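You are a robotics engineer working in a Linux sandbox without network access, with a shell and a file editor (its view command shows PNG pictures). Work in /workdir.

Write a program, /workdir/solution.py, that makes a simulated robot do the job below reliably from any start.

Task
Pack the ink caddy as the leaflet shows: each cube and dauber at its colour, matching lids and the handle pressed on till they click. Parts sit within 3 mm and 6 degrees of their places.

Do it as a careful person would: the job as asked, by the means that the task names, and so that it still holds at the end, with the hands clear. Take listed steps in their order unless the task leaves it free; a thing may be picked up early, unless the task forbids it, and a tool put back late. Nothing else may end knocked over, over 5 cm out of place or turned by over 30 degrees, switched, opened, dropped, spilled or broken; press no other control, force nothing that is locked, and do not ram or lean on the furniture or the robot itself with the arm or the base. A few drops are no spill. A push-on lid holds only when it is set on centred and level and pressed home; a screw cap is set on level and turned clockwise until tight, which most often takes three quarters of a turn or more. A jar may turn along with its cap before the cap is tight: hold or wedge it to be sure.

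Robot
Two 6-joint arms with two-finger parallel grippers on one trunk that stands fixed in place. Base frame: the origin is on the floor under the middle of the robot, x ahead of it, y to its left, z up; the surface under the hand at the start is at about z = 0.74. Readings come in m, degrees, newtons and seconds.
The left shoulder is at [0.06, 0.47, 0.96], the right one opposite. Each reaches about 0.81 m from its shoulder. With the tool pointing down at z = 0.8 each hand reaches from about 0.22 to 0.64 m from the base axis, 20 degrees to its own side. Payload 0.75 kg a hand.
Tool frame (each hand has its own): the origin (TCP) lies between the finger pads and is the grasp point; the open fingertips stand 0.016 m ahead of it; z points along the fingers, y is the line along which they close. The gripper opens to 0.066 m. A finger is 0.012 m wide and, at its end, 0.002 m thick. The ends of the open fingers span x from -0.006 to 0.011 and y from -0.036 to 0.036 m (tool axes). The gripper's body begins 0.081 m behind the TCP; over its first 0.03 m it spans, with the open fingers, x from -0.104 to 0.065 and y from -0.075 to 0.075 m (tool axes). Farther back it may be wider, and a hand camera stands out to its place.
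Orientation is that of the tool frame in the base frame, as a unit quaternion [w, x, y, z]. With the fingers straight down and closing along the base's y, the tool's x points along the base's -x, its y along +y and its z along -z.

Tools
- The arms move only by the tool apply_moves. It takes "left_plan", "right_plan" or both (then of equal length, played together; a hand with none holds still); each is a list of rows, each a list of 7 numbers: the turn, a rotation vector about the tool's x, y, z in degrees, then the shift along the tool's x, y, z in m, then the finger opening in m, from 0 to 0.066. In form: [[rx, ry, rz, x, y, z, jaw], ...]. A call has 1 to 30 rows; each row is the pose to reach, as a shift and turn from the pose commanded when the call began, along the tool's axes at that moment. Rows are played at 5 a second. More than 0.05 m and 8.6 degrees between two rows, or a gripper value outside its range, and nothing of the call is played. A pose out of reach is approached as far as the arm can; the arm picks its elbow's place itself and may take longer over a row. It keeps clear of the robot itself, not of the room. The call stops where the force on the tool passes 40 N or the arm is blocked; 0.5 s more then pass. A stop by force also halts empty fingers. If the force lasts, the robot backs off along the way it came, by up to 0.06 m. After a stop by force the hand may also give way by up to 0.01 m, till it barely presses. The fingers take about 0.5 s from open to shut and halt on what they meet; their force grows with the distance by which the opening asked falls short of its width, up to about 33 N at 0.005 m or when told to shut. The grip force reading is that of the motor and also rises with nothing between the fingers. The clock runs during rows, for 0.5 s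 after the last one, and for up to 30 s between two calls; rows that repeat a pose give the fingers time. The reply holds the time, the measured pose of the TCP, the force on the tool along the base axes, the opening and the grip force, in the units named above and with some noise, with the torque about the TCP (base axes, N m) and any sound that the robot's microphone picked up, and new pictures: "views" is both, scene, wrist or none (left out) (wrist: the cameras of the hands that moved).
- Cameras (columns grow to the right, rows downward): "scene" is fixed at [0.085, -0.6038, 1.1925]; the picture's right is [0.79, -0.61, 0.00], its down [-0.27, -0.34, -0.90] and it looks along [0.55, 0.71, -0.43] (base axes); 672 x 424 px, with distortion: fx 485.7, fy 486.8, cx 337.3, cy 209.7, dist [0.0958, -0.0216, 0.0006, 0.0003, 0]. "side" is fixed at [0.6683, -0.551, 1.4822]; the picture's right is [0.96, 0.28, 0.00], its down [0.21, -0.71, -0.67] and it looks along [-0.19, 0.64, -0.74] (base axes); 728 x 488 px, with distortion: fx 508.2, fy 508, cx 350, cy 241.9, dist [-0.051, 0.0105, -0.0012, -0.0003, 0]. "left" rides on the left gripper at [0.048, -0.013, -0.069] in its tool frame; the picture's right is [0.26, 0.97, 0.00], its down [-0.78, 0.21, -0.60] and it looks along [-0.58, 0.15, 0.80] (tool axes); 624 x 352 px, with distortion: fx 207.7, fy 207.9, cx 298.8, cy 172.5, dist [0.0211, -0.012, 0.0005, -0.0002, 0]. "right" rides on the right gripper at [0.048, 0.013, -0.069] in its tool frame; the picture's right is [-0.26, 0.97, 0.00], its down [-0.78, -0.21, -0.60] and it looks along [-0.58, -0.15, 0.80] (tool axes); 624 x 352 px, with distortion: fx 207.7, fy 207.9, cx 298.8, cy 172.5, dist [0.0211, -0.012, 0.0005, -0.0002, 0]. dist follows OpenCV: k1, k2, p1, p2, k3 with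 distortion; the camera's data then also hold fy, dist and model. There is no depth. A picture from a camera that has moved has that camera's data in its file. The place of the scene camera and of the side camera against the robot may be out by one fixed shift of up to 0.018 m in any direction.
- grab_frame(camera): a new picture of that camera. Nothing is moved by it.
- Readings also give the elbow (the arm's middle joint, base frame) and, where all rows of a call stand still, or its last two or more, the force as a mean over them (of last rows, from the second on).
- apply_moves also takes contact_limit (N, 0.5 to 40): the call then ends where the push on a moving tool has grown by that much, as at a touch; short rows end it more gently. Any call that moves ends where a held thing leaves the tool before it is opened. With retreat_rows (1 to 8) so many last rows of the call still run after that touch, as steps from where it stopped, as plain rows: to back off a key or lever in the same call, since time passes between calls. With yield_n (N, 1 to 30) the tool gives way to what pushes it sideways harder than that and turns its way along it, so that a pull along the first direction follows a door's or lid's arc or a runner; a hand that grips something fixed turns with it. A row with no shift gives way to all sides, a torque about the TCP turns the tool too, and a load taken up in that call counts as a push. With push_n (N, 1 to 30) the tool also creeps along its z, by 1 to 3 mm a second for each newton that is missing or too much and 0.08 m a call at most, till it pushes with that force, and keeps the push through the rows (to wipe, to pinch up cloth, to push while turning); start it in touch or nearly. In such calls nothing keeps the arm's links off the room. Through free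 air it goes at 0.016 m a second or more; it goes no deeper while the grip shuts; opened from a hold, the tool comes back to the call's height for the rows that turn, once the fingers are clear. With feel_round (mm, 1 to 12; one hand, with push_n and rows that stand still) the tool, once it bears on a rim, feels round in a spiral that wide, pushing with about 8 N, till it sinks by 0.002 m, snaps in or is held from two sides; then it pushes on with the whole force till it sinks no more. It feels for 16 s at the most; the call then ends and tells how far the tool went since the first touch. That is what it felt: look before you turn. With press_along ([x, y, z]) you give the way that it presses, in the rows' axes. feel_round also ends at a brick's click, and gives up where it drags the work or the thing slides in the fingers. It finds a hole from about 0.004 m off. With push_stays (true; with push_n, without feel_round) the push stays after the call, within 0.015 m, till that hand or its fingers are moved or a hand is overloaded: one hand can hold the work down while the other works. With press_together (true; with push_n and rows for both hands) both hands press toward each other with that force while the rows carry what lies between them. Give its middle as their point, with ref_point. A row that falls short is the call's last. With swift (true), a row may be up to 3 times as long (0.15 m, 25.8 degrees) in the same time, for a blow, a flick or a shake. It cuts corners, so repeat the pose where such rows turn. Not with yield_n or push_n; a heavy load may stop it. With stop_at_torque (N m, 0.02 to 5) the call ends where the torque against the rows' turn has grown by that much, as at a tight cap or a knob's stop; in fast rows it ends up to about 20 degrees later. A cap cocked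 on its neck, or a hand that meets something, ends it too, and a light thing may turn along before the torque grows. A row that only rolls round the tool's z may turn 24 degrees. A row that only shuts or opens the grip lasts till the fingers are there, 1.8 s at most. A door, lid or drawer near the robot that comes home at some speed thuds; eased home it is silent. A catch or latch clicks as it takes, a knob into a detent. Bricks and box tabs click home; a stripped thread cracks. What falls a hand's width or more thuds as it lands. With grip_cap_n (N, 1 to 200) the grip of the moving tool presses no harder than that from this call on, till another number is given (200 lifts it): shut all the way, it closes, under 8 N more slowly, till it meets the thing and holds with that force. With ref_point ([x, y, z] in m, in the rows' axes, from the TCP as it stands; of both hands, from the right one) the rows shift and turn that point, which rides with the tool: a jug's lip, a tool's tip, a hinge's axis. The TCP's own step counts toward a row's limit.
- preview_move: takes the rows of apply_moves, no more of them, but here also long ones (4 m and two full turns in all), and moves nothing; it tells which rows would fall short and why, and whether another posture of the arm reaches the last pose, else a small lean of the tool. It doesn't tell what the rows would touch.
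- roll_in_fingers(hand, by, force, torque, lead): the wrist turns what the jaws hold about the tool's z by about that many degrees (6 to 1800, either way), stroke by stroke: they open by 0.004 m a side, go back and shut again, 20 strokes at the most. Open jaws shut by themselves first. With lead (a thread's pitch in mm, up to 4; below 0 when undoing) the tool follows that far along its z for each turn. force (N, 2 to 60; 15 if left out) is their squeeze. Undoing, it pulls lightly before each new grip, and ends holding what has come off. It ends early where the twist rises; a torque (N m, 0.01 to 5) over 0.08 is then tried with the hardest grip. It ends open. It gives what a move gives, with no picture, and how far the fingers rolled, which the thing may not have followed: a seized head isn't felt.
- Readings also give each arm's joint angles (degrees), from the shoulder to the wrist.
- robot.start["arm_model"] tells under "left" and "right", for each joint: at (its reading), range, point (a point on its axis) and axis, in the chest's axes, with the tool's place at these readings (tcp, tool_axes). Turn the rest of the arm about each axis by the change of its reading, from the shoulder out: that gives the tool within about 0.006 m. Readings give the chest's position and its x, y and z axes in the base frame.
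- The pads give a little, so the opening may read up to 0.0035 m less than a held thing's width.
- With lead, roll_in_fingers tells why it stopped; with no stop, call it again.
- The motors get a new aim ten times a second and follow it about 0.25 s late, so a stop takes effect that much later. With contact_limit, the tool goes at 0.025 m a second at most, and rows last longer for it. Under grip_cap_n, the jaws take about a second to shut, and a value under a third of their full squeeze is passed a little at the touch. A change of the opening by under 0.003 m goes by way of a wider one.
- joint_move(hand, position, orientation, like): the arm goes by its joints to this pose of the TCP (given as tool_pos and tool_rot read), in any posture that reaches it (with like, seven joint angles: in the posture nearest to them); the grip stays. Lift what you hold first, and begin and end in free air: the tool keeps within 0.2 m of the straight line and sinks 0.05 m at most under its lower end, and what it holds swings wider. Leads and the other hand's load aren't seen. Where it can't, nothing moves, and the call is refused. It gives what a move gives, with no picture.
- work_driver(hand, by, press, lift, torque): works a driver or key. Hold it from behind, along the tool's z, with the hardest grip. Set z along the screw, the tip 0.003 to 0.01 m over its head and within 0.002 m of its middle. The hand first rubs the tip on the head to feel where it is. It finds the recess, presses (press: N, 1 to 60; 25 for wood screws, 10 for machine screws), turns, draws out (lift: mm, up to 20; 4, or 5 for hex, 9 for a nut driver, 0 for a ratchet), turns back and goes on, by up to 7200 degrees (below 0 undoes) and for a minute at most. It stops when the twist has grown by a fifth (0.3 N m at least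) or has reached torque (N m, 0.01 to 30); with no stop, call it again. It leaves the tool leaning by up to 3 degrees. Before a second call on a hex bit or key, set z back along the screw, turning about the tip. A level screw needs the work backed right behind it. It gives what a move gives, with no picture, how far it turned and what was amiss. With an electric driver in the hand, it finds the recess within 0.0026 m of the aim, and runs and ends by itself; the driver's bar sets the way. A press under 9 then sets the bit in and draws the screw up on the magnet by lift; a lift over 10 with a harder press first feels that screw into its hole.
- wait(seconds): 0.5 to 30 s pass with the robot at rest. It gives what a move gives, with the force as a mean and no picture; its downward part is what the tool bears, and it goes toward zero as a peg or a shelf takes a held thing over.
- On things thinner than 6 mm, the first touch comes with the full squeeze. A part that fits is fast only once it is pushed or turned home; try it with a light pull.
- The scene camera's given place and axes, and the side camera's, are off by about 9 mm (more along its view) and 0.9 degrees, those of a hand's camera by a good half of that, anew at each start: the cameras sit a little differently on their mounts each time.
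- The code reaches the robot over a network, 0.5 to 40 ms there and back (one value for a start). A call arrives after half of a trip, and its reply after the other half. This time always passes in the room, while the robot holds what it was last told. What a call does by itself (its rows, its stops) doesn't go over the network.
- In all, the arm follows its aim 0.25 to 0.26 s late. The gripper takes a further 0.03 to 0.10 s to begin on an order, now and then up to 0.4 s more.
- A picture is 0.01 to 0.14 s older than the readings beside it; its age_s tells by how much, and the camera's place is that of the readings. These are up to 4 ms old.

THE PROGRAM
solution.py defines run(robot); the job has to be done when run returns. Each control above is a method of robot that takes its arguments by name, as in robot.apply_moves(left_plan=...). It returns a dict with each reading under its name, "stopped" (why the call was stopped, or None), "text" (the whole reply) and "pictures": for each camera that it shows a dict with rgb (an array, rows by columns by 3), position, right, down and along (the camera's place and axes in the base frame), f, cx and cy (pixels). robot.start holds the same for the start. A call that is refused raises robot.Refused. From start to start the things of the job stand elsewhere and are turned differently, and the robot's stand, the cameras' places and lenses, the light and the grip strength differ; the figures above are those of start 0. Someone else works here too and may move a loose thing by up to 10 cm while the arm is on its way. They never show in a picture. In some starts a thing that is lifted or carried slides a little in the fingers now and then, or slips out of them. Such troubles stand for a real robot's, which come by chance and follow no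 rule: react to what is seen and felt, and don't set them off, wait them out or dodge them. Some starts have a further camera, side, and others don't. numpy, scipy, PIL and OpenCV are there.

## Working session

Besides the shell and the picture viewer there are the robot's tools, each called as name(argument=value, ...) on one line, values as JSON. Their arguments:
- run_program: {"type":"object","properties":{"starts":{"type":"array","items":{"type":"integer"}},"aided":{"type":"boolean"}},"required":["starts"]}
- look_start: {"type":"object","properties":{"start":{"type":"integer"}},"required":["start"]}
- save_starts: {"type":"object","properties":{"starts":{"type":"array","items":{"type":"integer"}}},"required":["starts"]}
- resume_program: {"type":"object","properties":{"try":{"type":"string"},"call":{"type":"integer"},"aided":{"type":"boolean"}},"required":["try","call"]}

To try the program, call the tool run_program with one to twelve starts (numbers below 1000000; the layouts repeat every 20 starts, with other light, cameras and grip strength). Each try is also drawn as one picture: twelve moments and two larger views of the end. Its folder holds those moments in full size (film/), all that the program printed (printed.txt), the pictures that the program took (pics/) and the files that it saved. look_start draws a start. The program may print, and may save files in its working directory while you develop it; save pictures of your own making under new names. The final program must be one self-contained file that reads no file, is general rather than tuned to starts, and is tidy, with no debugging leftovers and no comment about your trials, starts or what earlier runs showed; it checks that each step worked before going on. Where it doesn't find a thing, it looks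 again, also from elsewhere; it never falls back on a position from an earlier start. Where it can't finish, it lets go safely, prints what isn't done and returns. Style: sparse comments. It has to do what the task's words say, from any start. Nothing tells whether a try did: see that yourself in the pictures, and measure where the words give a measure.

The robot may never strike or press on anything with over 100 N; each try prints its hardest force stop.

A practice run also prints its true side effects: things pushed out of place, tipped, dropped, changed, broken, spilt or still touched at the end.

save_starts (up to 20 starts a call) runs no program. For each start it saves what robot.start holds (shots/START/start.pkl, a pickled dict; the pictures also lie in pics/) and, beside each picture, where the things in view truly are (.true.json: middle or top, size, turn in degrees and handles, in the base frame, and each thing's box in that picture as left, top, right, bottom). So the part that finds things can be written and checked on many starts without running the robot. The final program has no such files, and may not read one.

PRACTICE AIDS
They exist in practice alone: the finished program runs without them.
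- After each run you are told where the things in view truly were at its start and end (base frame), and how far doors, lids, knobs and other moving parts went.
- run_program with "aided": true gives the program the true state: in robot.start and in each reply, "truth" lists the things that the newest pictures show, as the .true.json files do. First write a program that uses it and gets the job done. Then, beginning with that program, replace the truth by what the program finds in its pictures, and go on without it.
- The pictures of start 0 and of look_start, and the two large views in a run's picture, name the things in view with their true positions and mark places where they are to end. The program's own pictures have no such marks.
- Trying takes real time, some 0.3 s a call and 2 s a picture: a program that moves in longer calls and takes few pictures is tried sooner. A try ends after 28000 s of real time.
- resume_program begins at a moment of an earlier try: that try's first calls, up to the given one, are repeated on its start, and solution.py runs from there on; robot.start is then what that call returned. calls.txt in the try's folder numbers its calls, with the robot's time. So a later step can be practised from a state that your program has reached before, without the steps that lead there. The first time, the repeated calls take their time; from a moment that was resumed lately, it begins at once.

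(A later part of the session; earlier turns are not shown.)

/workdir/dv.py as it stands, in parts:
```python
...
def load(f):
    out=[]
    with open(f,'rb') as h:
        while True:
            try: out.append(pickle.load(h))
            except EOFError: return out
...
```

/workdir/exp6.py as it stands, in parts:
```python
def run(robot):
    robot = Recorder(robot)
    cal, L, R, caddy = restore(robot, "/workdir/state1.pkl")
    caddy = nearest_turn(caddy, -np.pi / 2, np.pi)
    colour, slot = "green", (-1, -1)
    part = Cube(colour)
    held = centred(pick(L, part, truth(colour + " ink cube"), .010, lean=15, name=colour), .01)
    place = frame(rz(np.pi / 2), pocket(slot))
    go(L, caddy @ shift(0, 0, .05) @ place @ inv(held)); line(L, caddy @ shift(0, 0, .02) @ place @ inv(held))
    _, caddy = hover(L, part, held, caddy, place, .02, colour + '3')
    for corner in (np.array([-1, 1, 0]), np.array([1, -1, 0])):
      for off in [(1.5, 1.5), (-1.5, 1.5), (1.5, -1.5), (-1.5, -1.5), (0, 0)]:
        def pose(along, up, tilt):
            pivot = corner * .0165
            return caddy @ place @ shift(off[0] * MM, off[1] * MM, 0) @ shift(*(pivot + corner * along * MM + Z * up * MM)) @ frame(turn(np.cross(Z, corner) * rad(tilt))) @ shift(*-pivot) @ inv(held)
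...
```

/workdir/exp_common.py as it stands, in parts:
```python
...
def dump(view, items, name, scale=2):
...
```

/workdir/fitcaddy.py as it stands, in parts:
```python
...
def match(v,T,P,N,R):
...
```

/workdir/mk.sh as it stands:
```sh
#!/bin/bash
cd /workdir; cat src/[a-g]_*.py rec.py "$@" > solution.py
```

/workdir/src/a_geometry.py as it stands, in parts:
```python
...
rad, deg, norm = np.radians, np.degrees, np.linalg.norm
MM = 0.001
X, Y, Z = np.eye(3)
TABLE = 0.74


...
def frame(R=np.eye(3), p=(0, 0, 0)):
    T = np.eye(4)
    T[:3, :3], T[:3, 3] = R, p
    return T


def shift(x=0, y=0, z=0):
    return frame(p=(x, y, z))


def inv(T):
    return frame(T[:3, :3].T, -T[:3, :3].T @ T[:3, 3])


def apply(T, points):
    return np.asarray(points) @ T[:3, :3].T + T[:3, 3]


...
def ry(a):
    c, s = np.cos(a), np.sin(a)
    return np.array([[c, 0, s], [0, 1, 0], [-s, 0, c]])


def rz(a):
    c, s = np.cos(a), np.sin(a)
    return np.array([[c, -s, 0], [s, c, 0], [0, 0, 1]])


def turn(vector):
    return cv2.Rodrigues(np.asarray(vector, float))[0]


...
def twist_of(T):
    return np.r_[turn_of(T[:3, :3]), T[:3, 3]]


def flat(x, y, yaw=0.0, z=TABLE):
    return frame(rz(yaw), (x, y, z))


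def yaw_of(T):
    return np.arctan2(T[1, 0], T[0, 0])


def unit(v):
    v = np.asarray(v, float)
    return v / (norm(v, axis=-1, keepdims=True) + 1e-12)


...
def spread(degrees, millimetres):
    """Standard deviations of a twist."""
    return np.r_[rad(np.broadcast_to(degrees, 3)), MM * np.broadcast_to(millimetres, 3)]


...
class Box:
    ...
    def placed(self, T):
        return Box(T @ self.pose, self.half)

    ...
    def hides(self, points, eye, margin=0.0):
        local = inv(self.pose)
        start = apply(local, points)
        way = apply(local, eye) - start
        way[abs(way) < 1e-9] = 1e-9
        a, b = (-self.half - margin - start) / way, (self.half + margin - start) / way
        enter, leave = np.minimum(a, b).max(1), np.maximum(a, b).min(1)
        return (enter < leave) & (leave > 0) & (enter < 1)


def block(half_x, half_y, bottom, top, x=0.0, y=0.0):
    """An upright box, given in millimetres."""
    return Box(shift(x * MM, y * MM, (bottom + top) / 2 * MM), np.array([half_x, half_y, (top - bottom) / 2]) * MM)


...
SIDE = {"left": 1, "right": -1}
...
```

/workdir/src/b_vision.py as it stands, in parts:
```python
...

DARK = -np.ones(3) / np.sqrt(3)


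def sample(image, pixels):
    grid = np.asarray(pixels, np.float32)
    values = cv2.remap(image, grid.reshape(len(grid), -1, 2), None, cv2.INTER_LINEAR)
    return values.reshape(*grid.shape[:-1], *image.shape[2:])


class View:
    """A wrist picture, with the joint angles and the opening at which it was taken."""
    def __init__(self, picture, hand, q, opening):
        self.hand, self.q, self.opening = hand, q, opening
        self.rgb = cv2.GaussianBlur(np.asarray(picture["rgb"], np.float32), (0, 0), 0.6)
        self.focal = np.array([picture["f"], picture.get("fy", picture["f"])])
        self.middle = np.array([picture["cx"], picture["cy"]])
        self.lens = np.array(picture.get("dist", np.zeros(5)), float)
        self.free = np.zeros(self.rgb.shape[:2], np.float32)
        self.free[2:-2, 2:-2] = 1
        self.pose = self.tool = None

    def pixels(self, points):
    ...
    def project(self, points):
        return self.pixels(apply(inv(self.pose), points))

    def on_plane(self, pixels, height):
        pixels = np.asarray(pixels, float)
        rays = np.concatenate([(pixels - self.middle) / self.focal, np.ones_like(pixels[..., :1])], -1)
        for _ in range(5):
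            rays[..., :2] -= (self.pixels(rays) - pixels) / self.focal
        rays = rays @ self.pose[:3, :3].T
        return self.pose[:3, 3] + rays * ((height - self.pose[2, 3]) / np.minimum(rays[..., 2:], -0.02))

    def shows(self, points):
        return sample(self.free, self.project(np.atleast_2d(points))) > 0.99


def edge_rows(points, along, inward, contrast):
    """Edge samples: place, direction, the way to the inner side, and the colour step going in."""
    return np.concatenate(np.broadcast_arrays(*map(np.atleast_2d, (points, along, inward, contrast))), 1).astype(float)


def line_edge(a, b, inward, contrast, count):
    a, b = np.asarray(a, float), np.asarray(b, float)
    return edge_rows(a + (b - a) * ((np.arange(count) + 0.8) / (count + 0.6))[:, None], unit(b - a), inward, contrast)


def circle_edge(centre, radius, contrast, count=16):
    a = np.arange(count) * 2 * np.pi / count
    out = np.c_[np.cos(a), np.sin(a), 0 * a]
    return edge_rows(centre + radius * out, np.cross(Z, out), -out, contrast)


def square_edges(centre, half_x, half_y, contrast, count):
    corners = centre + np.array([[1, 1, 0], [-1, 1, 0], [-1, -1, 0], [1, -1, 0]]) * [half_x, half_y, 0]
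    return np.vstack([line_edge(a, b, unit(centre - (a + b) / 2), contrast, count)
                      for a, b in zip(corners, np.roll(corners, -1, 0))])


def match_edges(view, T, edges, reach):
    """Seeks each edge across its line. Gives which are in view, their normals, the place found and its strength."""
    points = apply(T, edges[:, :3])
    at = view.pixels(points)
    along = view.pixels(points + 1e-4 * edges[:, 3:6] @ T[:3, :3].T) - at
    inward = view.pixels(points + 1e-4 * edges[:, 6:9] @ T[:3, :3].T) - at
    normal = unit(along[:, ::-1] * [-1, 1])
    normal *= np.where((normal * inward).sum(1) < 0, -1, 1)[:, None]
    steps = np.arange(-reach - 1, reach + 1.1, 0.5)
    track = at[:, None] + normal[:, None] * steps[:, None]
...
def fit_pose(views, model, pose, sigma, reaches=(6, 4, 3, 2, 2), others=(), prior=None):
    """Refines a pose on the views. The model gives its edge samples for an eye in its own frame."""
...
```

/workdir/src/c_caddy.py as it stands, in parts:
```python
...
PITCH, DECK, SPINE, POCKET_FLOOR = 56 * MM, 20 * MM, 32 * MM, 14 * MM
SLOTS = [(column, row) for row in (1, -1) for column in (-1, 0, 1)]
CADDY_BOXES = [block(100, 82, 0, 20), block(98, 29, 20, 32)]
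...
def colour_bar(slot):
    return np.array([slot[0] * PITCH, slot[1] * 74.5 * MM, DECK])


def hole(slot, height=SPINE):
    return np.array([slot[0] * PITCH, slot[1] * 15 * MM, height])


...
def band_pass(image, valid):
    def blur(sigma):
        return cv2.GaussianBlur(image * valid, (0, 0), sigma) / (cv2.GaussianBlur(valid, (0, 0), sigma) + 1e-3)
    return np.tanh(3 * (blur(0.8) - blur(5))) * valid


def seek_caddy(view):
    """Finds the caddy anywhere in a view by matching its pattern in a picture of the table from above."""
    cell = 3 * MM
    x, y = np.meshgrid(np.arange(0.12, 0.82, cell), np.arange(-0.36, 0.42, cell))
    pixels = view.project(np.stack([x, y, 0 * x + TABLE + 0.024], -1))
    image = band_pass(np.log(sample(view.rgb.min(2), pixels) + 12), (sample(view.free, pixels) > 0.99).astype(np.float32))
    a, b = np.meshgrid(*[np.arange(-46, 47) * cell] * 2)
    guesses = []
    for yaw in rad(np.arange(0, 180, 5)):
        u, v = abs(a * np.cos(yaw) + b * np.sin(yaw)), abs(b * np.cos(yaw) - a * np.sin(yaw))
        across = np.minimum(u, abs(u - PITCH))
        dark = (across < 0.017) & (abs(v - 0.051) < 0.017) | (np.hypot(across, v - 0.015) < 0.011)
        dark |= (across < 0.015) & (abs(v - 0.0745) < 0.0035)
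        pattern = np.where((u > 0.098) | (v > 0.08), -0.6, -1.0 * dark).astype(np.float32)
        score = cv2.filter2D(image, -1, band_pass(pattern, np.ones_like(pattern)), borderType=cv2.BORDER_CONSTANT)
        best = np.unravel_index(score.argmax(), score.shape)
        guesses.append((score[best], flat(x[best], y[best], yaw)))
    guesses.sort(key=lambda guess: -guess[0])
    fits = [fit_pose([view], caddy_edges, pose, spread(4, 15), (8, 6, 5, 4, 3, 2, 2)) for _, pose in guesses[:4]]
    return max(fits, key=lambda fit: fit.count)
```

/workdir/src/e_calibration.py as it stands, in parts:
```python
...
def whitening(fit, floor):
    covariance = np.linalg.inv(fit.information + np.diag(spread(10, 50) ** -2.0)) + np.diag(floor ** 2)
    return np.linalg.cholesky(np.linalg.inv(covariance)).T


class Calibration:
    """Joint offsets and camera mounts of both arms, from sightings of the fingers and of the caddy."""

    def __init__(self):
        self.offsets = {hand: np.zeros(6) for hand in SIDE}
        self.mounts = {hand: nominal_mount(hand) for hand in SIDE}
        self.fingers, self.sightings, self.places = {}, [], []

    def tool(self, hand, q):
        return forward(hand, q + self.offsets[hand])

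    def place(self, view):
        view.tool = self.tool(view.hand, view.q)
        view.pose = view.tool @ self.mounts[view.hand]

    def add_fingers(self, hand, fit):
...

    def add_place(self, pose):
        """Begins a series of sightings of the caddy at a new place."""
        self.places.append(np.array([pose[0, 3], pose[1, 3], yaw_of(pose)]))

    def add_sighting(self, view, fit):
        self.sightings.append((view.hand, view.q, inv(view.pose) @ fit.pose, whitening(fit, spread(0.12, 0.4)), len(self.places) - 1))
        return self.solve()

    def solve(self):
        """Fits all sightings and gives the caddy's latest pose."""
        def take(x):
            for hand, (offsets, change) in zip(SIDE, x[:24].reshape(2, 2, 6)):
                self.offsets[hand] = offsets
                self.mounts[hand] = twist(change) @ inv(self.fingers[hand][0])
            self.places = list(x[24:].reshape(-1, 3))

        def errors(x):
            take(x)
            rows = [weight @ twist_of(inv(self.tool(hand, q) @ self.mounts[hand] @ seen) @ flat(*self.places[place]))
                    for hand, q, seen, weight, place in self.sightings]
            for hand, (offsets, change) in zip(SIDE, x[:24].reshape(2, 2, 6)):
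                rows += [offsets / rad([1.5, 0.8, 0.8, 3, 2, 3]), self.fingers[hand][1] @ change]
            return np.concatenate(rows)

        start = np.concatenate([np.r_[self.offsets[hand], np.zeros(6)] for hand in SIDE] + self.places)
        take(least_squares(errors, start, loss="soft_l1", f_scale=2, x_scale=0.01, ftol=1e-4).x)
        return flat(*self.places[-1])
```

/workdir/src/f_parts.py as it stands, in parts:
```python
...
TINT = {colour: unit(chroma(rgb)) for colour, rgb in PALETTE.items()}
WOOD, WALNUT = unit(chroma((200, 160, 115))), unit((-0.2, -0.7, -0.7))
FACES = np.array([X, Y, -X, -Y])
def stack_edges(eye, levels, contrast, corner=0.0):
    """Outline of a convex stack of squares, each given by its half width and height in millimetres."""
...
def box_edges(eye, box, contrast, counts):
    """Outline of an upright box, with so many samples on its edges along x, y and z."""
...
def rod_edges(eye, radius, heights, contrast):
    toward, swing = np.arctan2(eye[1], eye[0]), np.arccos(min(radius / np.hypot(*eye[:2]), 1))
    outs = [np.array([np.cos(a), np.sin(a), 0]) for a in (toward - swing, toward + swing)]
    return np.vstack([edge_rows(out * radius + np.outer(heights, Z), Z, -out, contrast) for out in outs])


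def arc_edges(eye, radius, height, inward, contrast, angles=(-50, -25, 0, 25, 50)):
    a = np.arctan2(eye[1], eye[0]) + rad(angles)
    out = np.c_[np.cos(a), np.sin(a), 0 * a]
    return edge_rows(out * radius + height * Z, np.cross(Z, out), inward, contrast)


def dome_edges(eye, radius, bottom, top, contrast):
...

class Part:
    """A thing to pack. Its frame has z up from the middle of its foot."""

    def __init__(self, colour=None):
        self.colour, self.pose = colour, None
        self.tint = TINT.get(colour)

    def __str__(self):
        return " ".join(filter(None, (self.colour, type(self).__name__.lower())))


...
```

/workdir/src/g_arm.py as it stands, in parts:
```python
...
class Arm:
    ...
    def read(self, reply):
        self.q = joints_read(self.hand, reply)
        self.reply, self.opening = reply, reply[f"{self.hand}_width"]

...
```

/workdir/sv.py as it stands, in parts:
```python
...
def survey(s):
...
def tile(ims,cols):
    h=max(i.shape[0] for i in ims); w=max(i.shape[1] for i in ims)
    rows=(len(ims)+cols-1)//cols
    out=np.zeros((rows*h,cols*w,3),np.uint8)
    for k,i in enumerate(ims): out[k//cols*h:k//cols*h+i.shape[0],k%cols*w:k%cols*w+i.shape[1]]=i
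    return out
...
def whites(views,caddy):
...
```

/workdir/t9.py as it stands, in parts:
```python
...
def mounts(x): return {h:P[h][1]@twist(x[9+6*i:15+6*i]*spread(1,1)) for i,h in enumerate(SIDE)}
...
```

View /workdir/v/a.png

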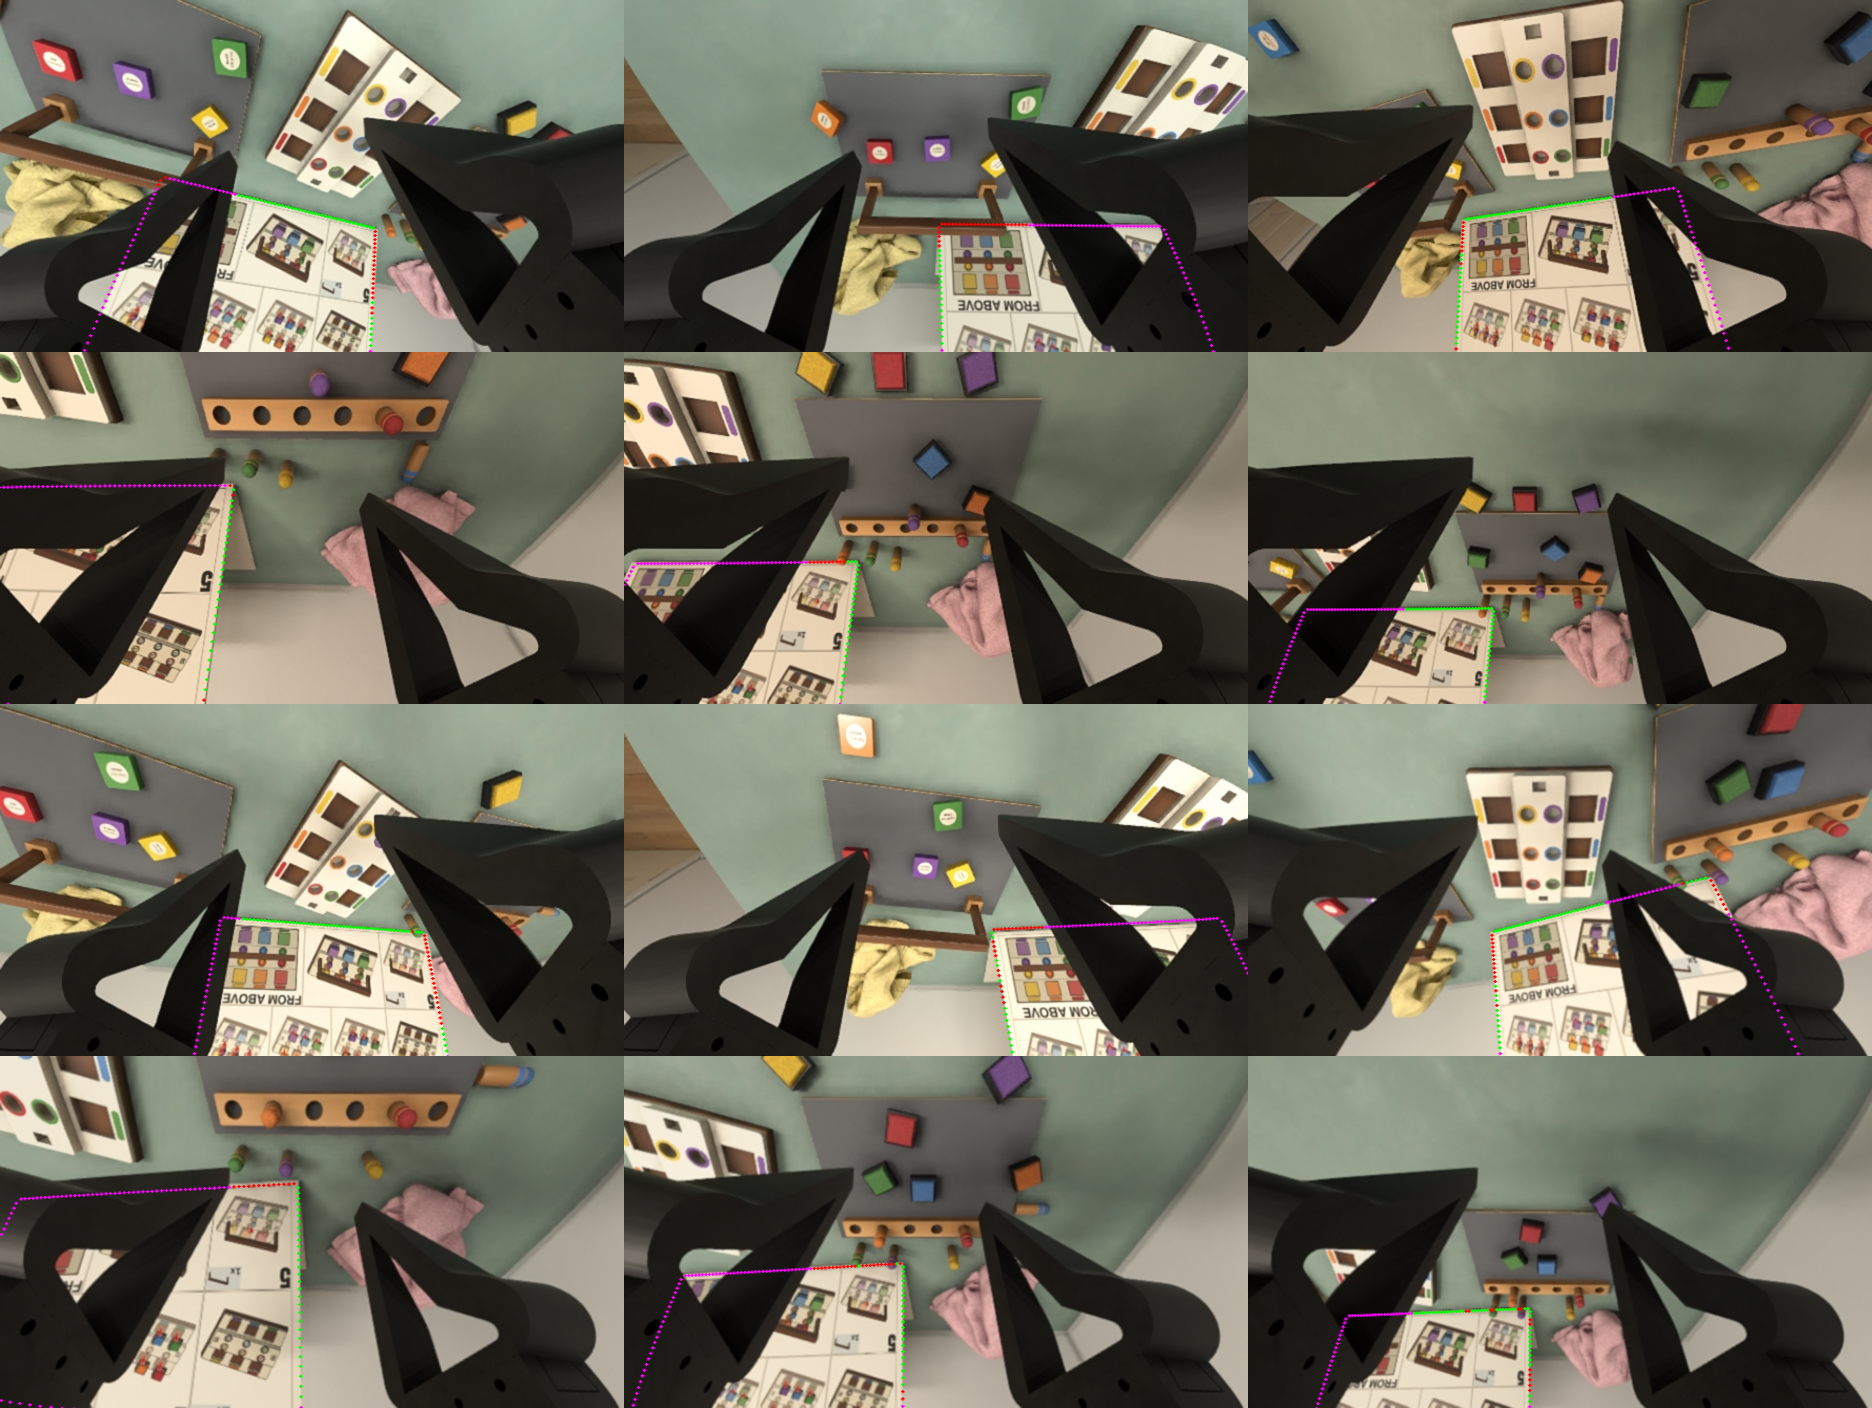

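```bash
cd /workdir
python - <<'EOF'
import re
def sub(f,a,b):
    s=open(f).read(); assert s.count(a)==1,(f,a,s.count(a)); open(f,'w').write(s.replace(a,b))
sub('src/a_geometry.py','''        enter, leave = np.minimum(a, b).max(1), np.maximum(a, b).min(1)
        return (enter < leave) & (leave > 0) & (enter < 1)
''','''        enter, leave = np.minimum(a, b).max(-1), np.maximum(a, b).min(-1)
        return (enter < leave) & (leave > 0) & (enter < 1)

    @property
    def corners(self):
        return apply(self.pose, CORNERS * self.half)
''')
sub('src/a_geometry.py','''TABLE = 0.74
''','''CORNERS = np.array(list(itertools.product((-1, 1), repeat=3)))
TABLE = 0.74
''')
sub('src/a_geometry.py','''def unit(v):''','''def tilt_of(T):
    return deg(np.arccos(np.clip(T[2, 2], -1, 1)))


def unit(v):''')
sub('src/b_vision.py','''DARK = -np.ones(3) / np.sqrt(3)
''','''DARK = -np.ones(3) / np.sqrt(3)
HUES = {"red": (-5, 12, 0.36), "orange": (22, 6, 0.56), "yellow": (48, 10, 0.45),
        "green": (114, 24, 0.25), "blue": (217, 14, 0.35), "purple": (265, 18, 0.3)}

# ranges of hue, saturation and brightness, relative to the caddy's white
SHADES = {"wood": (17, 42, 0.25, 0.63, 0.12, 9), "black": (-360, 360, -1, 2, -1, 0.27), "white": (-360, 360, -1, 0.16, 0.4, 9),
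          "paper": (-360, 360, -1, 0.1, 0.5, 9), "table": (148, 202, 0.07, 0.3, 0.2, 9), "felt": (205, 260, 0.04, 0.25, 0.2, 0.75)}
SHADES.update({name: (hue - by, hue + by, least, 2, 0.12, 9) for name, (hue, by, least) in HUES.items()})
SHADES.update({"pale " + name: (hue - by, hue + by + 5, 0.4 * least + 0.1, 2, 0.12, 9) for name, (hue, by, least) in HUES.items()})
''')
sub('src/b_vision.py','''        self.pose = self.tool = None
''','''        self.pose = self.tool = self.white = None
        self.shades = {}
''')
sub('src/b_vision.py','''    def shows(self, points):
        return sample(self.free, self.project(np.atleast_2d(points))) > 0.99
''','''    def shows(self, points):
        return sample(self.free, self.project(np.atleast_2d(points))) > 0.99

    def shade(self, name):
        """How well each pixel has this colour, from 0 to 1."""
        if name not in self.shades:
            hsv = cv2.cvtColor((self.rgb / self.white).astype(np.float32), cv2.COLOR_RGB2HSV)
            hsv[..., 0] = (hsv[..., 0] + 50) % 360 - 50
            low, high = np.float32(SHADES[name]).reshape(3, 2).T
            self.shades[name] = np.clip(0.5 + np.minimum(hsv - low, high - hsv) / np.float32([4, 0.08, 0.1]), 0, 1).prod(2)
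        return self.shades[name]

    def patches(self, name):
        """Middle and area of each patch of this colour."""
        mask = cv2.morphologyEx(np.uint8(self.shade(name) * self.free > 0.5), cv2.MORPH_OPEN, np.ones((3, 3)))
        _, _, stats, middles = cv2.connectedComponentsWithStats(mask)
        return list(zip(middles[1:], stats[1:, cv2.CC_STAT_AREA]))


def table_grid(cell):
    return np.meshgrid(np.arange(0.12, 0.9, cell), np.arange(-0.6, 0.7, cell))


def match_pattern(image, cell, pattern, size, yaws):
    """The best place of a pattern in a picture of the table from above, for each yaw; the best of these first."""
    x, y = table_grid(cell)
    a, b = np.meshgrid(*[np.arange(-size, size + 1) * cell] * 2)
    matches = []
    for yaw in rad(yaws):
        kernel = pattern(a * np.cos(yaw) + b * np.sin(yaw), b * np.cos(yaw) - a * np.sin(yaw))
        score = cv2.filter2D(np.float32(image), -1, np.float32(kernel), borderType=cv2.BORDER_CONSTANT)
        best = np.unravel_index(score.argmax(), score.shape)
        matches.append((score[best], flat(x[best], y[best], yaw)))
    return [pose for _, pose in sorted(matches, key=lambda match: -match[0])]
''')
s=open('src/c_caddy.py').read()
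s=s[:s.index('def seek_caddy')]+'''def caddy_pattern(u, v):
    u, v = abs(u), abs(v)
    across = np.minimum(u, abs(u - PITCH))
    dark = (across < 0.017) & (abs(v - 0.051) < 0.017) | (np.hypot(across, v - 0.015) < 0.011)
    dark |= (across < 0.015) & (abs(v - 0.0745) < 0.0035)
    pattern = np.float32(np.where((u > 0.098) | (v > 0.08), -0.6, -1.0 * dark))
    return band_pass(pattern, np.ones_like(pattern))


def seek_caddy(view, model=caddy_edges):
    """Finds the caddy anywhere in a view, but for a half turn."""
    x, y = table_grid(3 * MM)
    pixels = view.project(np.stack([x, y, 0 * x + TABLE + 0.024], -1))
    image = band_pass(np.log(sample(view.rgb.min(2), pixels) + 12), np.float32(sample(view.free, pixels) > 0.99))
    guesses = match_pattern(image, 3 * MM, caddy_pattern, 46, np.arange(0, 180, 5))
    fits = [fit_pose([view], model, pose, spread(4, 15), (8, 6, 5, 4, 3, 2, 2)) for pose in guesses[:4]]
    return max(fits, key=lambda fit: fit.count)


def caddy_white(view, caddy):
    """The deck's colour in this view, from the spots that are least overexposed."""
    spots = [(u, v, 20) for u in (-88, -28, 28, 88) for v in (-72, -60, -45, 45, 60, 72)] + [(u, 0, 32) for u in (-72, -28, 28, 72)]
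    spots = apply(caddy, np.array(spots) * MM)
    colours = sample(view.rgb, view.project(spots))[view.shows(spots)]
    usable = colours[np.argsort(colours.max(1))[:max(6, (colours.max(1) < 245).sum())]]
    return np.median(usable / usable.mean(1, keepdims=True), 0) * np.median(colours.mean(1))


def read_slots(views, caddy):
    """Which slot has which colour, from the bars and rings printed on the caddy."""
    ring = circle_edge(np.zeros(3), 10 * MM, DARK, 8)[:, :3]
    votes = np.zeros((6, 6))
    for view, (i, colour), (j, slot) in itertools.product(views, enumerate(HUES), enumerate(SLOTS)):
        marks = apply(caddy, np.r_[colour_bar(slot) + np.outer(np.linspace(-10, 10, 8) * MM, X), hole(slot) + ring])
        votes[i, j] += sample(view.shade("pale " + colour) * view.free, view.project(marks)).sum()
    return {colour: SLOTS[j] for colour, j in zip(HUES, linear_sum_assignment(-votes)[1])}


# ---------------------------------------------------------------- the mats and the leaflet

MAT = 9 * MM
LIGHT = unit([1, 0.5, 0])
RACK, SOCKETS = block(14, 116, 9, 21.3, 70), [block(13.8, 12.1, 9, 24.5, 67.8, y) for y in (-87, 87)]
LEAFLET = Box(frame(ry(rad(28))) @ shift(0.01, 0, 0.149), (0.014, 0.215, 0.155))


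def top_edges(box, contrast, count):
    return square_edges(box.pose[:3, 3] + box.half * Z, *box.half[:2], contrast, count)


class Mat:
    """A felt mat with the wooden holders that are fixed on it."""

    def __init__(self, felt, holders, marks):
        self.felt, self.holders, self.pose = felt, holders, None
        self.marks = np.vstack([top_edges(felt, DARK, 25), *marks])

    def edges(self, eye):
        return self.marks


def both_mats():
    holes = [circle_edge(np.array([70, y, 21.3]) * MM, 8.5 * MM, DARK, 10) for y in range(-100, 101, 40)]
    return {"left": Mat(block(91.3, 129.5, -20, 9), [RACK], [top_edges(RACK, LIGHT, 14), *holes]),
            "right": Mat(block(96.5, 130, -20, 9), SOCKETS, [top_edges(box, LIGHT, 5) for box in SOCKETS])}


def against_table(views, name, height):
    """A picture from above that is 1 where the views show this colour and -1 where they show the table."""
    x, y = table_grid(4 * MM)
    total, count = 0, 0.5
    for view in views:
        pixels = view.project(np.stack([x, y, 0 * x + TABLE + height], -1))
        table, free = sample(view.shade("table"), pixels), sample(view.free, pixels)
        total, count = total + free * (sample(view.shade(name), pixels) * (1 - table) - table), count + free
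    return total / count


def seek_mat(views, hand):
    def pattern(u, v):
        outside = np.maximum(abs(u) - 0.094, abs(v) - 0.13)
        return -np.sign(outside) * (abs(outside) < 0.02)
    image = against_table(views, "felt", MAT) * (SIDE[hand] * table_grid(4 * MM)[1] > 0)
    return match_pattern(image, 4 * MM, pattern, 45, np.arange(-44, 45, 2))[0]


def seek_leaflet(views):
    def pattern(u, v):
        return np.where((u > 0) & (abs(v) < 0.21), 1, -1) * (abs(u) < 0.016) * (abs(v) < 0.226)
    return match_pattern(against_table(views, "paper", 0), 4 * MM, pattern, 60, np.arange(-30, 31, 1.5))[0]


'''
open('src/c_caddy.py','w').write(s)
s=open('src/e_calibration.py').read()
s=s.replace('from sightings of the fingers and of the caddy."""','from sightings of the fingers, the caddy and the mats."""')
s=s.replace('''        self.fingers, self.sightings, self.places = {}, [], []
''','''        self.fingers, self.whites, self.sightings, self.places = {}, {}, [], {}
''')
s=s.replace('''        view.pose = view.tool @ self.mounts[view.hand]
''','''        view.pose, view.white = view.tool @ self.mounts[view.hand], self.whites.get(view.hand)
''')
a=s.index('    def add_place'); b=s.index('    def solve')
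s=s[:a]+'''    def add_sighting(self, mark, view, fit):
        """Notes the sight of a thing that lies flat on the table, and has not moved since it was seen under this mark."""
        self.places.setdefault(mark, np.r_[fit.pose[:2, 3], yaw_of(fit.pose)])
        self.sightings.append((view.hand, view.q, inv(view.pose) @ fit.pose, whitening(fit, spread(0.15, 0.5)), mark))

    def pose_of(self, mark):
        return flat(*self.places[mark])

'''+s[b:]
s=s.replace('''        """Fits all sightings and gives the caddy's latest pose."""
''','')
s=s.replace('self.places = list(x[24:].reshape(-1, 3))','self.places = dict(zip(self.places, x[24:].reshape(-1, 3)))')
s=s.replace('''@ flat(*self.places[place]))
                    for hand, q, seen, weight, place in''','''@ self.pose_of(mark))
                    for hand, q, seen, weight, mark in''')
s=s.replace("for hand in SIDE] + self.places)","for hand in SIDE] + list(self.places.values()))")
s=s.replace("        return flat(*self.places[-1])\n","")
open('src/e_calibration.py','w').write(s)
EOF
sed -i 's/\[a-g\]/[a-z]/' mk.sh
python - <<'EOF'
s=open('/workdir/src/f_parts.py').read()
a=s.index('class Part:')
s=s[:a]+'''def face_spots(half, height, ticks):
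    """Points and normals on the four sides of a square prism, given in millimetres."""
    return np.array([[*(out * half + np.cross(Z, out) * tick + height * Z) * MM, *out] for out in FACES for tick in ticks])


def plate_spots(height, up, ticks):
    return np.array([[x * MM, y * MM, height * MM, 0, 0, up] for x in ticks for y in ticks])


def ring_spots(radius, height, rise=0):
    out = -circle_edge(np.zeros(3), 1, DARK, 8)[:, 6:9]
    return np.c_[(out * radius + height * Z) * MM, out * np.cos(rad(rise)) + Z * np.sin(rad(rise))]


def attitudes(tilts, headings, spins):
    return [rz(rad(h)) @ ry(rad(t)) @ rz(rad(s)) for t in tilts for h in headings for s in spins]


SPINS, COMPASS = range(0, 90, 15), range(0, 360, 15)


class Part:
    """A thing to pack. Its frame has z up from the middle of its foot."""

    def __init__(self, colour=None):
        self.colour, self.shade, self.tint = colour, colour, TINT.get(colour)
        self.pose, self.packed = None, False

    def __str__(self):
        return " ".join(filter(None, (self.colour, type(self).__name__.lower())))

    @property
    def middle(self):
        return apply(self.pose, self.height / 2 * Z)

    def solids(self, pose=None):
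        return [box.placed(self.pose if pose is None else pose) for box in self.boxes]


class Cube(Part):
    width, height = 33 * MM, 20 * MM
    boxes = [block(16.5, 16.5, 0, 13.2), block(14, 14, 13.2, 19.7)]
    hull = np.vstack([box.corners for box in boxes])
    painted = boxes[1]
    skin = {None: np.r_[plate_spots(19.7, 1, (-9, 0, 9)), face_spots(14, 15.5, (-7, 7))],
            "black": np.r_[face_spots(16.5, 9.5, (-11, 0, 11)), plate_spots(0, -1, (-10, 0, 10))]}
    attitudes = [attitudes([0], [0], SPINS), attitudes([20], range(0, 360, 45), SPINS), attitudes([90], COMPASS, [0])]

    def edges(self, eye):
        body = stack_edges(eye, [(16.4, 0), (16.5, 13.2)], DARK)
        pad = stack_edges(eye, [(14.05, 13.2), (14.05, 16.4), (12.1, 19.7)], self.tint)
        return np.vstack([body[~block(14, 14, 13.2, 17).hides(body[:, :3], eye, 1.5 * MM)],
                          pad[~block(16, 16, 0, 12.5).hides(pad[:, :3], eye)]])


class Lid(Part):
    width, height = 33 * MM, 10.6 * MM
    boxes = [block(16.4, 16.4, 0, 10.6)]
    hull = boxes[0].corners
    painted = boxes[0]
    skin = {None: np.r_[plate_spots(10.6, 1, (-12.5, 12.5)), ring_spots(13.5, 10.6, 90), face_spots(16.4, 5, (-10, 0, 10)),
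                        plate_spots(0, -1, (-10, 0, 10))],
            "white": ring_spots(7.5, 10.6, 90)}
    attitudes = [attitudes([0], [0], SPINS), attitudes([18], range(0, 360, 45), SPINS), attitudes([180], [0], SPINS)]

    def __init__(self, colour):
        super().__init__(colour)
        self.shade = "pale " + colour

    def edges(self, eye):
        outline = stack_edges(eye, [(16.4, 0), (16.4, 10.6)], self.tint, 2.3 * MM)
        if eye[2] < self.height + 0.15 * norm(eye):
            return outline
        return np.vstack([outline, circle_edge(self.height * Z, 10 * MM, unit(-self.tint - 0.7 * DARK))])


class Dauber(Part):
    width, height = 16 * MM, 48 * MM
    boxes = [block(7.3, 7.3, 0, 47)]
    hull = np.r_[ring_spots(7.8, 0), ring_spots(7.8, 42), ring_spots(3, 48)][:, :3]
    painted = block(7, 7, 29, 47)
    skin = {None: np.r_[plate_spots(48, 1, [0]), ring_spots(4.5, 46, 55), ring_spots(7.6, 41, 10), ring_spots(7.8, 32.5)],
            "wood": np.vstack([ring_spots(7.8, height) for height in (3, 10, 17, 24)])}
    attitudes = [[np.eye(3)], attitudes([90], COMPASS, [0]), attitudes([66], COMPASS, [0])]

    def edges(self, eye):
        paint = unit(self.tint - 0.6 * WOOD)
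        rows = [rod_edges(eye, 8 * MM, np.arange(3, 28, 3.5) * MM, WOOD), rod_edges(eye, 8 * MM, np.array([31, 34]) * MM, self.tint),
                dome_edges(eye, 7.7 * MM, 41 * MM, 48 * MM, self.tint), arc_edges(eye, 8 * MM, 29 * MM, Z, paint),
                arc_edges(eye, 8 * MM * np.sign(eye[2]), 0, Z, WOOD)]
        return np.vstack(rows)


class Handle(Part):
    width, height = 16 * MM, 91 * MM
    boxes = [block(91.5, 7.5, 72, 90.5), block(4.7, 6.8, 0, 72, 87), block(4.7, 6.8, 0, 72, -87)]
    hull = np.vstack([box.corners for box in boxes])

    def edges(self, eye):
        rows = []
        for box, counts in zip(self.boxes, [(30, 3, 3), (0, 0, 14), (0, 0, 14)]):
            edges = box_edges(eye, box, WALNUT, counts)
            for other in self.boxes:
                if other is not box:
                    edges = edges[~other.hides(edges[:, :3], eye, 1.5 * MM)]
            rows.append(edges)
        return np.vstack(rows)


'''
open('/workdir/src/f_parts.py','w').write(s)
EOF
cat > src/h_scene.py <<'EOF'
# ---------------------------------------------------------------- what is where

JITTER = np.r_[np.zeros((1, 6)), np.random.default_rng(0).normal(size=(120, 6))]
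HALO = unit(np.array([way for way in itertools.product((-1, -0.4, 0.4, 1), repeat=3) if max(map(abs, way)) == 1]))
HALO /= abs(HALO).max(1, keepdims=True)


def top_of(boxes, points, grow=0.0):
    """Height of the highest of these upright boxes at each point, or of the table."""
    height = np.full(points.shape[:-1], TABLE)
    for box in boxes:
        over = (abs((points - box.pose[:3, 3]) @ box.pose[:3, :2]) < box.half[:2] + grow).all(-1)
        height = np.maximum(height, over * (box.pose[2, 3] + box.half[2]))
    return height


class Scene:
    """Where everything was last seen."""

    def __init__(self):
        self.mats, self.handle = both_mats(), Handle()
        self.cubes, self.lids, self.daubers = ([kind(colour) for colour in HUES] for kind in (Cube, Lid, Dauber))
        self.parts = [*self.cubes, *self.lids, *self.daubers, self.handle]
        self.caddy = self.slots = self.leaflet = None

    def floors(self):
        return [mat.felt.placed(mat.pose) for mat in self.mats.values() if mat.pose is not None]

    def holders(self):
        holders = [box.placed(mat.pose) for mat in self.mats.values() if mat.pose is not None for box in mat.holders]
        return holders + [box.placed(self.caddy) for box in CADDY_BOXES]

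    def things(self, but=()):
        return [box for part in self.parts if part.pose is not None and part not in but for box in part.solids()]

    def likeness(self, part, poses, views):
        """How well the colours in the views agree with the part at each pose, from 0 to 1, and how much of it is in view."""
        R, origin = poses[:, :3, :3], poses[:, None, :3, 3]
        halo = apply(part.painted.pose, HALO * (part.painted.half + 3.5 * MM))
        groups = [(spots[:, :3], spots[:, 3:], shade or part.shade) for shade, spots in part.skin.items()]
        score, shown = 1, []
        for spots, normals, shade in groups + [(halo, None, part.shade)]:
            points = spots @ R.transpose(0, 2, 1) + origin
            bare = 1 if normals is None else points[..., 2] > top_of(self.holders(), points, -2 * MM) - MM
            agreed = weights = seen = 0
            for view in views:
                eye = (view.pose[:3, 3] - origin) @ R
                pixels = view.project(points)
                value = sample(view.shade(shade), pixels)
                if normals is None:
                    value, facing = 1 - value, ~part.painted.hides(2 * spots - eye, eye, 2.5 * MM)
                else:
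                    facing = np.maximum((unit(eye - spots) * normals).sum(-1) - 0.15, 0)
                weight = facing * bare * (sample(view.free, pixels) > 0.99)
                seen = np.maximum(seen, weight.sum(1) / ((facing * np.ones_like(weight)).sum(1) + 1e-6))
                weight = weight * (0.15 / norm(eye, axis=-1)) ** 2
                agreed, weights = agreed + (weight * value).sum(1), weights + weight.sum(1)
            score = score * ((agreed + 0.1) / (weights + 0.2)) ** (2 if normals is None else 1)
            shown.append(seen)
        return score, shown[0]

    def guesses(self, part, view, pixel):
        """Resting poses that put the part's paint at this pixel, for each of its ways to rest."""
        centre, groups = part.painted.pose[:3, 3], []
        for turns in map(np.array, part.attitudes):
            hull = (part.hull - centre) @ turns.transpose(0, 2, 1)
            lowest = hull[np.arange(len(turns)), hull[..., 2].argmin(1)]
            poses = []
            for level in TABLE + np.array([0, MAT, DECK, SPINE]):
                middles = view.on_plane(np.tile(pixel, (len(turns), 1)), level - lowest[:, 2:])
                feet = middles + lowest
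                rests = (top_of(self.floors(), feet, -6 * MM) < level + 2 * MM) & (
                    top_of(self.floors() + self.holders(), feet, 6 * MM) > level - 2 * MM)
                poses += [frame(R, middle - R @ centre) for R, middle in zip(turns[rests], middles[rests])]
            groups.append(np.array(poses))
        return groups

    def sharpen(self, part, pose, views):
        """Fits a guessed pose to the colours and then to the edges. A level part stays level."""
        level = abs(pose[2, 2]) > 0.999
        for scale in (1, 0.5, 0.25):
            steps = JITTER * scale * spread([0, 0, 6] if level else [5, 5, 6], [3.5, 3.5, 0])
            turns, centre = Rotation.from_rotvec(steps[:, :3]).as_matrix(), part.painted.pose[:3, 3]
            poses = np.array([frame(R @ pose[:3, :3], apply(pose, centre) + step - R @ pose[:3, :3] @ centre)
                              for R, step in zip(turns, steps[:, 3:])])
            scores = self.likeness(part, poses, views)[0]
            pose = poses[(scores - 0.003 * norm(JITTER, axis=1)).argmax()]
        sigma = spread([0.5, 0.5, 8], [3, 3, 1.2]) if level else spread(8, 3)
        nearest = sorted(views, key=lambda view: norm((view.pose - pose)[:3, 3]))
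        return fit_pose(nearest[:3], part.edges, pose, sigma, (4, 3, 2, 2), self.holders() + self.things([part]))

    def find(self, part, views, within=np.inf):
        """Searches the views for the part, or near its last place only. Gives the best pose and how good that is."""
        groups = [[] for _ in part.attitudes]
        for view in views:
            for pixel, area in view.patches(part.colour) + (view.patches(part.shade) if part.shade != part.colour else []):
                spot = view.on_plane(pixel, TABLE + 0.02)
                size = np.sqrt(area) * norm(spot - view.pose[:3, 3]) / view.focal[0]
                far = part.pose is not None and norm((spot - part.middle)[:2]) > within
                if far or not 0.3 < size / part.width < 3 or norm(spot - view.pose[:3, 3]) > 0.6:
                    continue
                if LEAFLET.placed(self.leaflet @ shift(0.012)).hides(view.on_plane([pixel], TABLE + 0.045), view.pose[:3, 3])[0]:
                    continue
                for group, poses in zip(groups, self.guesses(part, view, pixel)):
                    if len(poses):
                        group += list(poses[np.argsort(-self.likeness(part, poses, [view])[0])[:3]])
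        best = (None, 0)
        for group, odds in zip(groups, (1, 0.88, 0.8)):
            if not group:
                continue
            scores = self.likeness(part, np.array(group), views)[0]
            for k in np.argsort(-scores)[:2]:
                if scores[k] > 0.4 * best[1]:
                    close = [view for view in views if self.likeness(part, group[k][None], [view])[1] > 0.3]
                    fit = self.sharpen(part, group[k], close or views)
                    score = odds * self.likeness(part, fit.pose[None], views)[0][0] * (0.3 + 0.7 * fit.share)
                    best = max(best, (fit.pose, score), key=lambda pair: pair[1])
        return best


EOF
cat >> sv.py <<'EOF'
def world(s,recal=True):
    old,caddy,views,tr,calls=survey(s)
    cal=Calibration(); cal.offsets,cal.mounts,cal.fingers=old.offsets,old.mounts,old.fingers
    for v in views: v.shades={}
    for k in (0,1,5,6):
        f=fit_pose([views[k]],caddy_edges,caddy,spread(3,10),(4,3,2,2)); cal.add_sighting('caddy',views[k],f)
        cal.whites[views[k].hand]=caddy_white(views[k],f.pose)
    for v in views: cal.place(v)
    sc=Scene(); sc.caddy=caddy
    sc.slots=read_slots([views[k] for k in (0,1,5,6)],caddy); sc.leaflet=seek_leaflet(views)
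    for h,mat in sc.mats.items():
        mat.pose=seek_mat(views,h)
        for v in views:
            f=fit_pose([v],mat.edges,mat.pose,spread(1,6),(10,8,6,4,3,2,2))
            if f.share>.6 and f.count>40: cal.add_sighting(h,v,f)
    cal.solve()
    for v in views: cal.place(v)
    sc.caddy=cal.pose_of('caddy')
    for h,mat in sc.mats.items(): mat.pose=cal.pose_of(h)
    return cal,sc,views,tr
EOF
cat > u10.py <<'EOF'
exec(open('sv.py').read())
for s in map(int,sys.argv[1:]):
    t0=time.time(); cal,sc,views,tr=world(s); t1=time.time()
    res=np.array([twist_of(inv(cal.tool(h,q)@cal.mounts[h]@seen)@cal.pose_of(m))*[57,57,57,1e3,1e3,1e3] for h,q,seen,w,m in cal.sightings])
    off=(sc.caddy[:3,3]-tr['weighted ink caddy']['centre'])*[1,1,0]
    print(s,len(res),'rms',np.sqrt((res**2).mean(0)),'off',off[:2]*1e3,list(sc.slots.values())[:2])
    out=[]
    for p in sc.parts[:-1]:
        p.pose,score=sc.find(p,views)
        n=str(p).replace(' cube',' ink cube')
        if p.pose is None: out.append(f'{p} NONE'); continue
        if n in tr:
            e=(p.middle-off-tr[n]['centre'])*1e3; dt=tilt_of(p.pose)-tr[n]['tilt']
            if norm(e)>4.5 or abs(dt)>5 or score<.45: out.append(f'{p} {score:.2f} {e.round(0)} tilt {tilt_of(p.pose):.0f}/{tr[n]["tilt"]}')
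        elif score<.45: out.append(f'{p} {score:.2f} {p.middle}')
    print('   ',round(t1-t0,1),round(time.time()-t1,1),'; '.join(out))
    pickle.dump((cal.__dict__,sc.caddy,sc.slots,sc.leaflet,{h:m.pose for h,m in sc.mats.items()},[p.pose for p in sc.parts]),open(f'v/world{s}.pkl','wb'))
EOF
python u10.py 20 21
```

```text
20 14 rms [0.24 0.31 0.14 0.55 0.45 0.82] off [3.82 0.98] [(1, -1), (0, -1)]
    6.3 50.8 yellow lid 0.42 [2. 0. 0.] tilt 19/18; red dauber 0.30 [-2.  1.  1.] tilt 0/0; orange dauber 0.22 [ -7. -13.  -2.] tilt 102/0; green dauber 0.34 [-2.  0.  1.] tilt 80/76; blue dauber 0.43 [-3.  1.  1.] tilt 0/0; purple dauber 0.41 [-2.  1.  3.] tilt 95/90
21 14 rms [0.3  0.33 0.12 0.42 0.4  0.78] off [ 4.06 -3.04] [(-1, 1), (0, 1)]
    5.7 47.6 red dauber 0.56 [-0.  0.  2.] tilt 98/90; orange dauber 0.38 [-1. -1.  1.] tilt 0/0; green dauber 0.24 [ 0. -0.  0.] tilt 0/0; blue dauber 0.27 [ 1. -1.  1.] tilt 0/0; purple dauber 0.23 [ 1. -3.  1.] tilt 0/0
```

```bash
cd /workdir && cat >> sv.py <<'EOF'
def cached(s):
    old,caddy,views,tr,calls=survey(s)
    c,caddy,slots,leaf,mats,poses=pickle.load(open(f'/workdir/v/world{s}.pkl','rb'))
    cal=Calibration(); cal.__dict__.update(c); sc=Scene(); sc.caddy,sc.slots,sc.leaflet=caddy,slots,leaf
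    for h in mats: sc.mats[h].pose=mats[h]
    for p,T in zip(sc.parts,poses): p.pose=T
    for v in views: v.shades={}; cal.place(v)
    return cal,sc,views,tr
EOF
cat > u11.py <<'EOF'
exec(open('sv.py').read())
cal,sc,views,tr=cached(20)
import cProfile,pstats
pr=cProfile.Profile(); pr.enable()
for p in (sc.cubes[0],sc.lids[1],sc.daubers[1],sc.daubers[3]): sc.find(p,views)
pr.disable(); pstats.Stats(pr).sort_stats('tottime').print_stats(12)
EOF
python u11.py | tail -20; python -c "import cv2,numpy;print(cv2.__version__,numpy.__version__,cv2.getNumThreads())"
```

```text
         1438202 function calls in 15.276 seconds

   Ordered by: internal time
   List reduced from 182 to 12 due to restriction <12>

   ncalls  tottime  percall  cumtime  percall filename:lineno(function)
    20789    2.113    0.000    2.598    0.000 <string>:228(pixels)
    80909    2.066    0.000    2.066    0.000 {method 'reduce' of 'numpy.ufunc' objects}
     4729    1.617    0.000    2.217    0.000 <string>:252(shade)
      918    1.334    0.001    8.199    0.009 <string>:963(likeness)
     6444    1.063    0.000    1.639    0.000 <string>:935(top_of)
    36640    0.934    0.000    0.945    0.000 <string>:36(apply)
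     7979    0.686    0.000    2.127    0.000 <string>:117(hides)
     9758    0.495    0.000    0.495    0.000 {remap}
      192    0.401    0.002    3.088    0.016 <string>:989(guesses)
     2936    0.359    0.000    1.620    0.001 <string>:241(on_plane)


4.12.0 2.3.5 2
```

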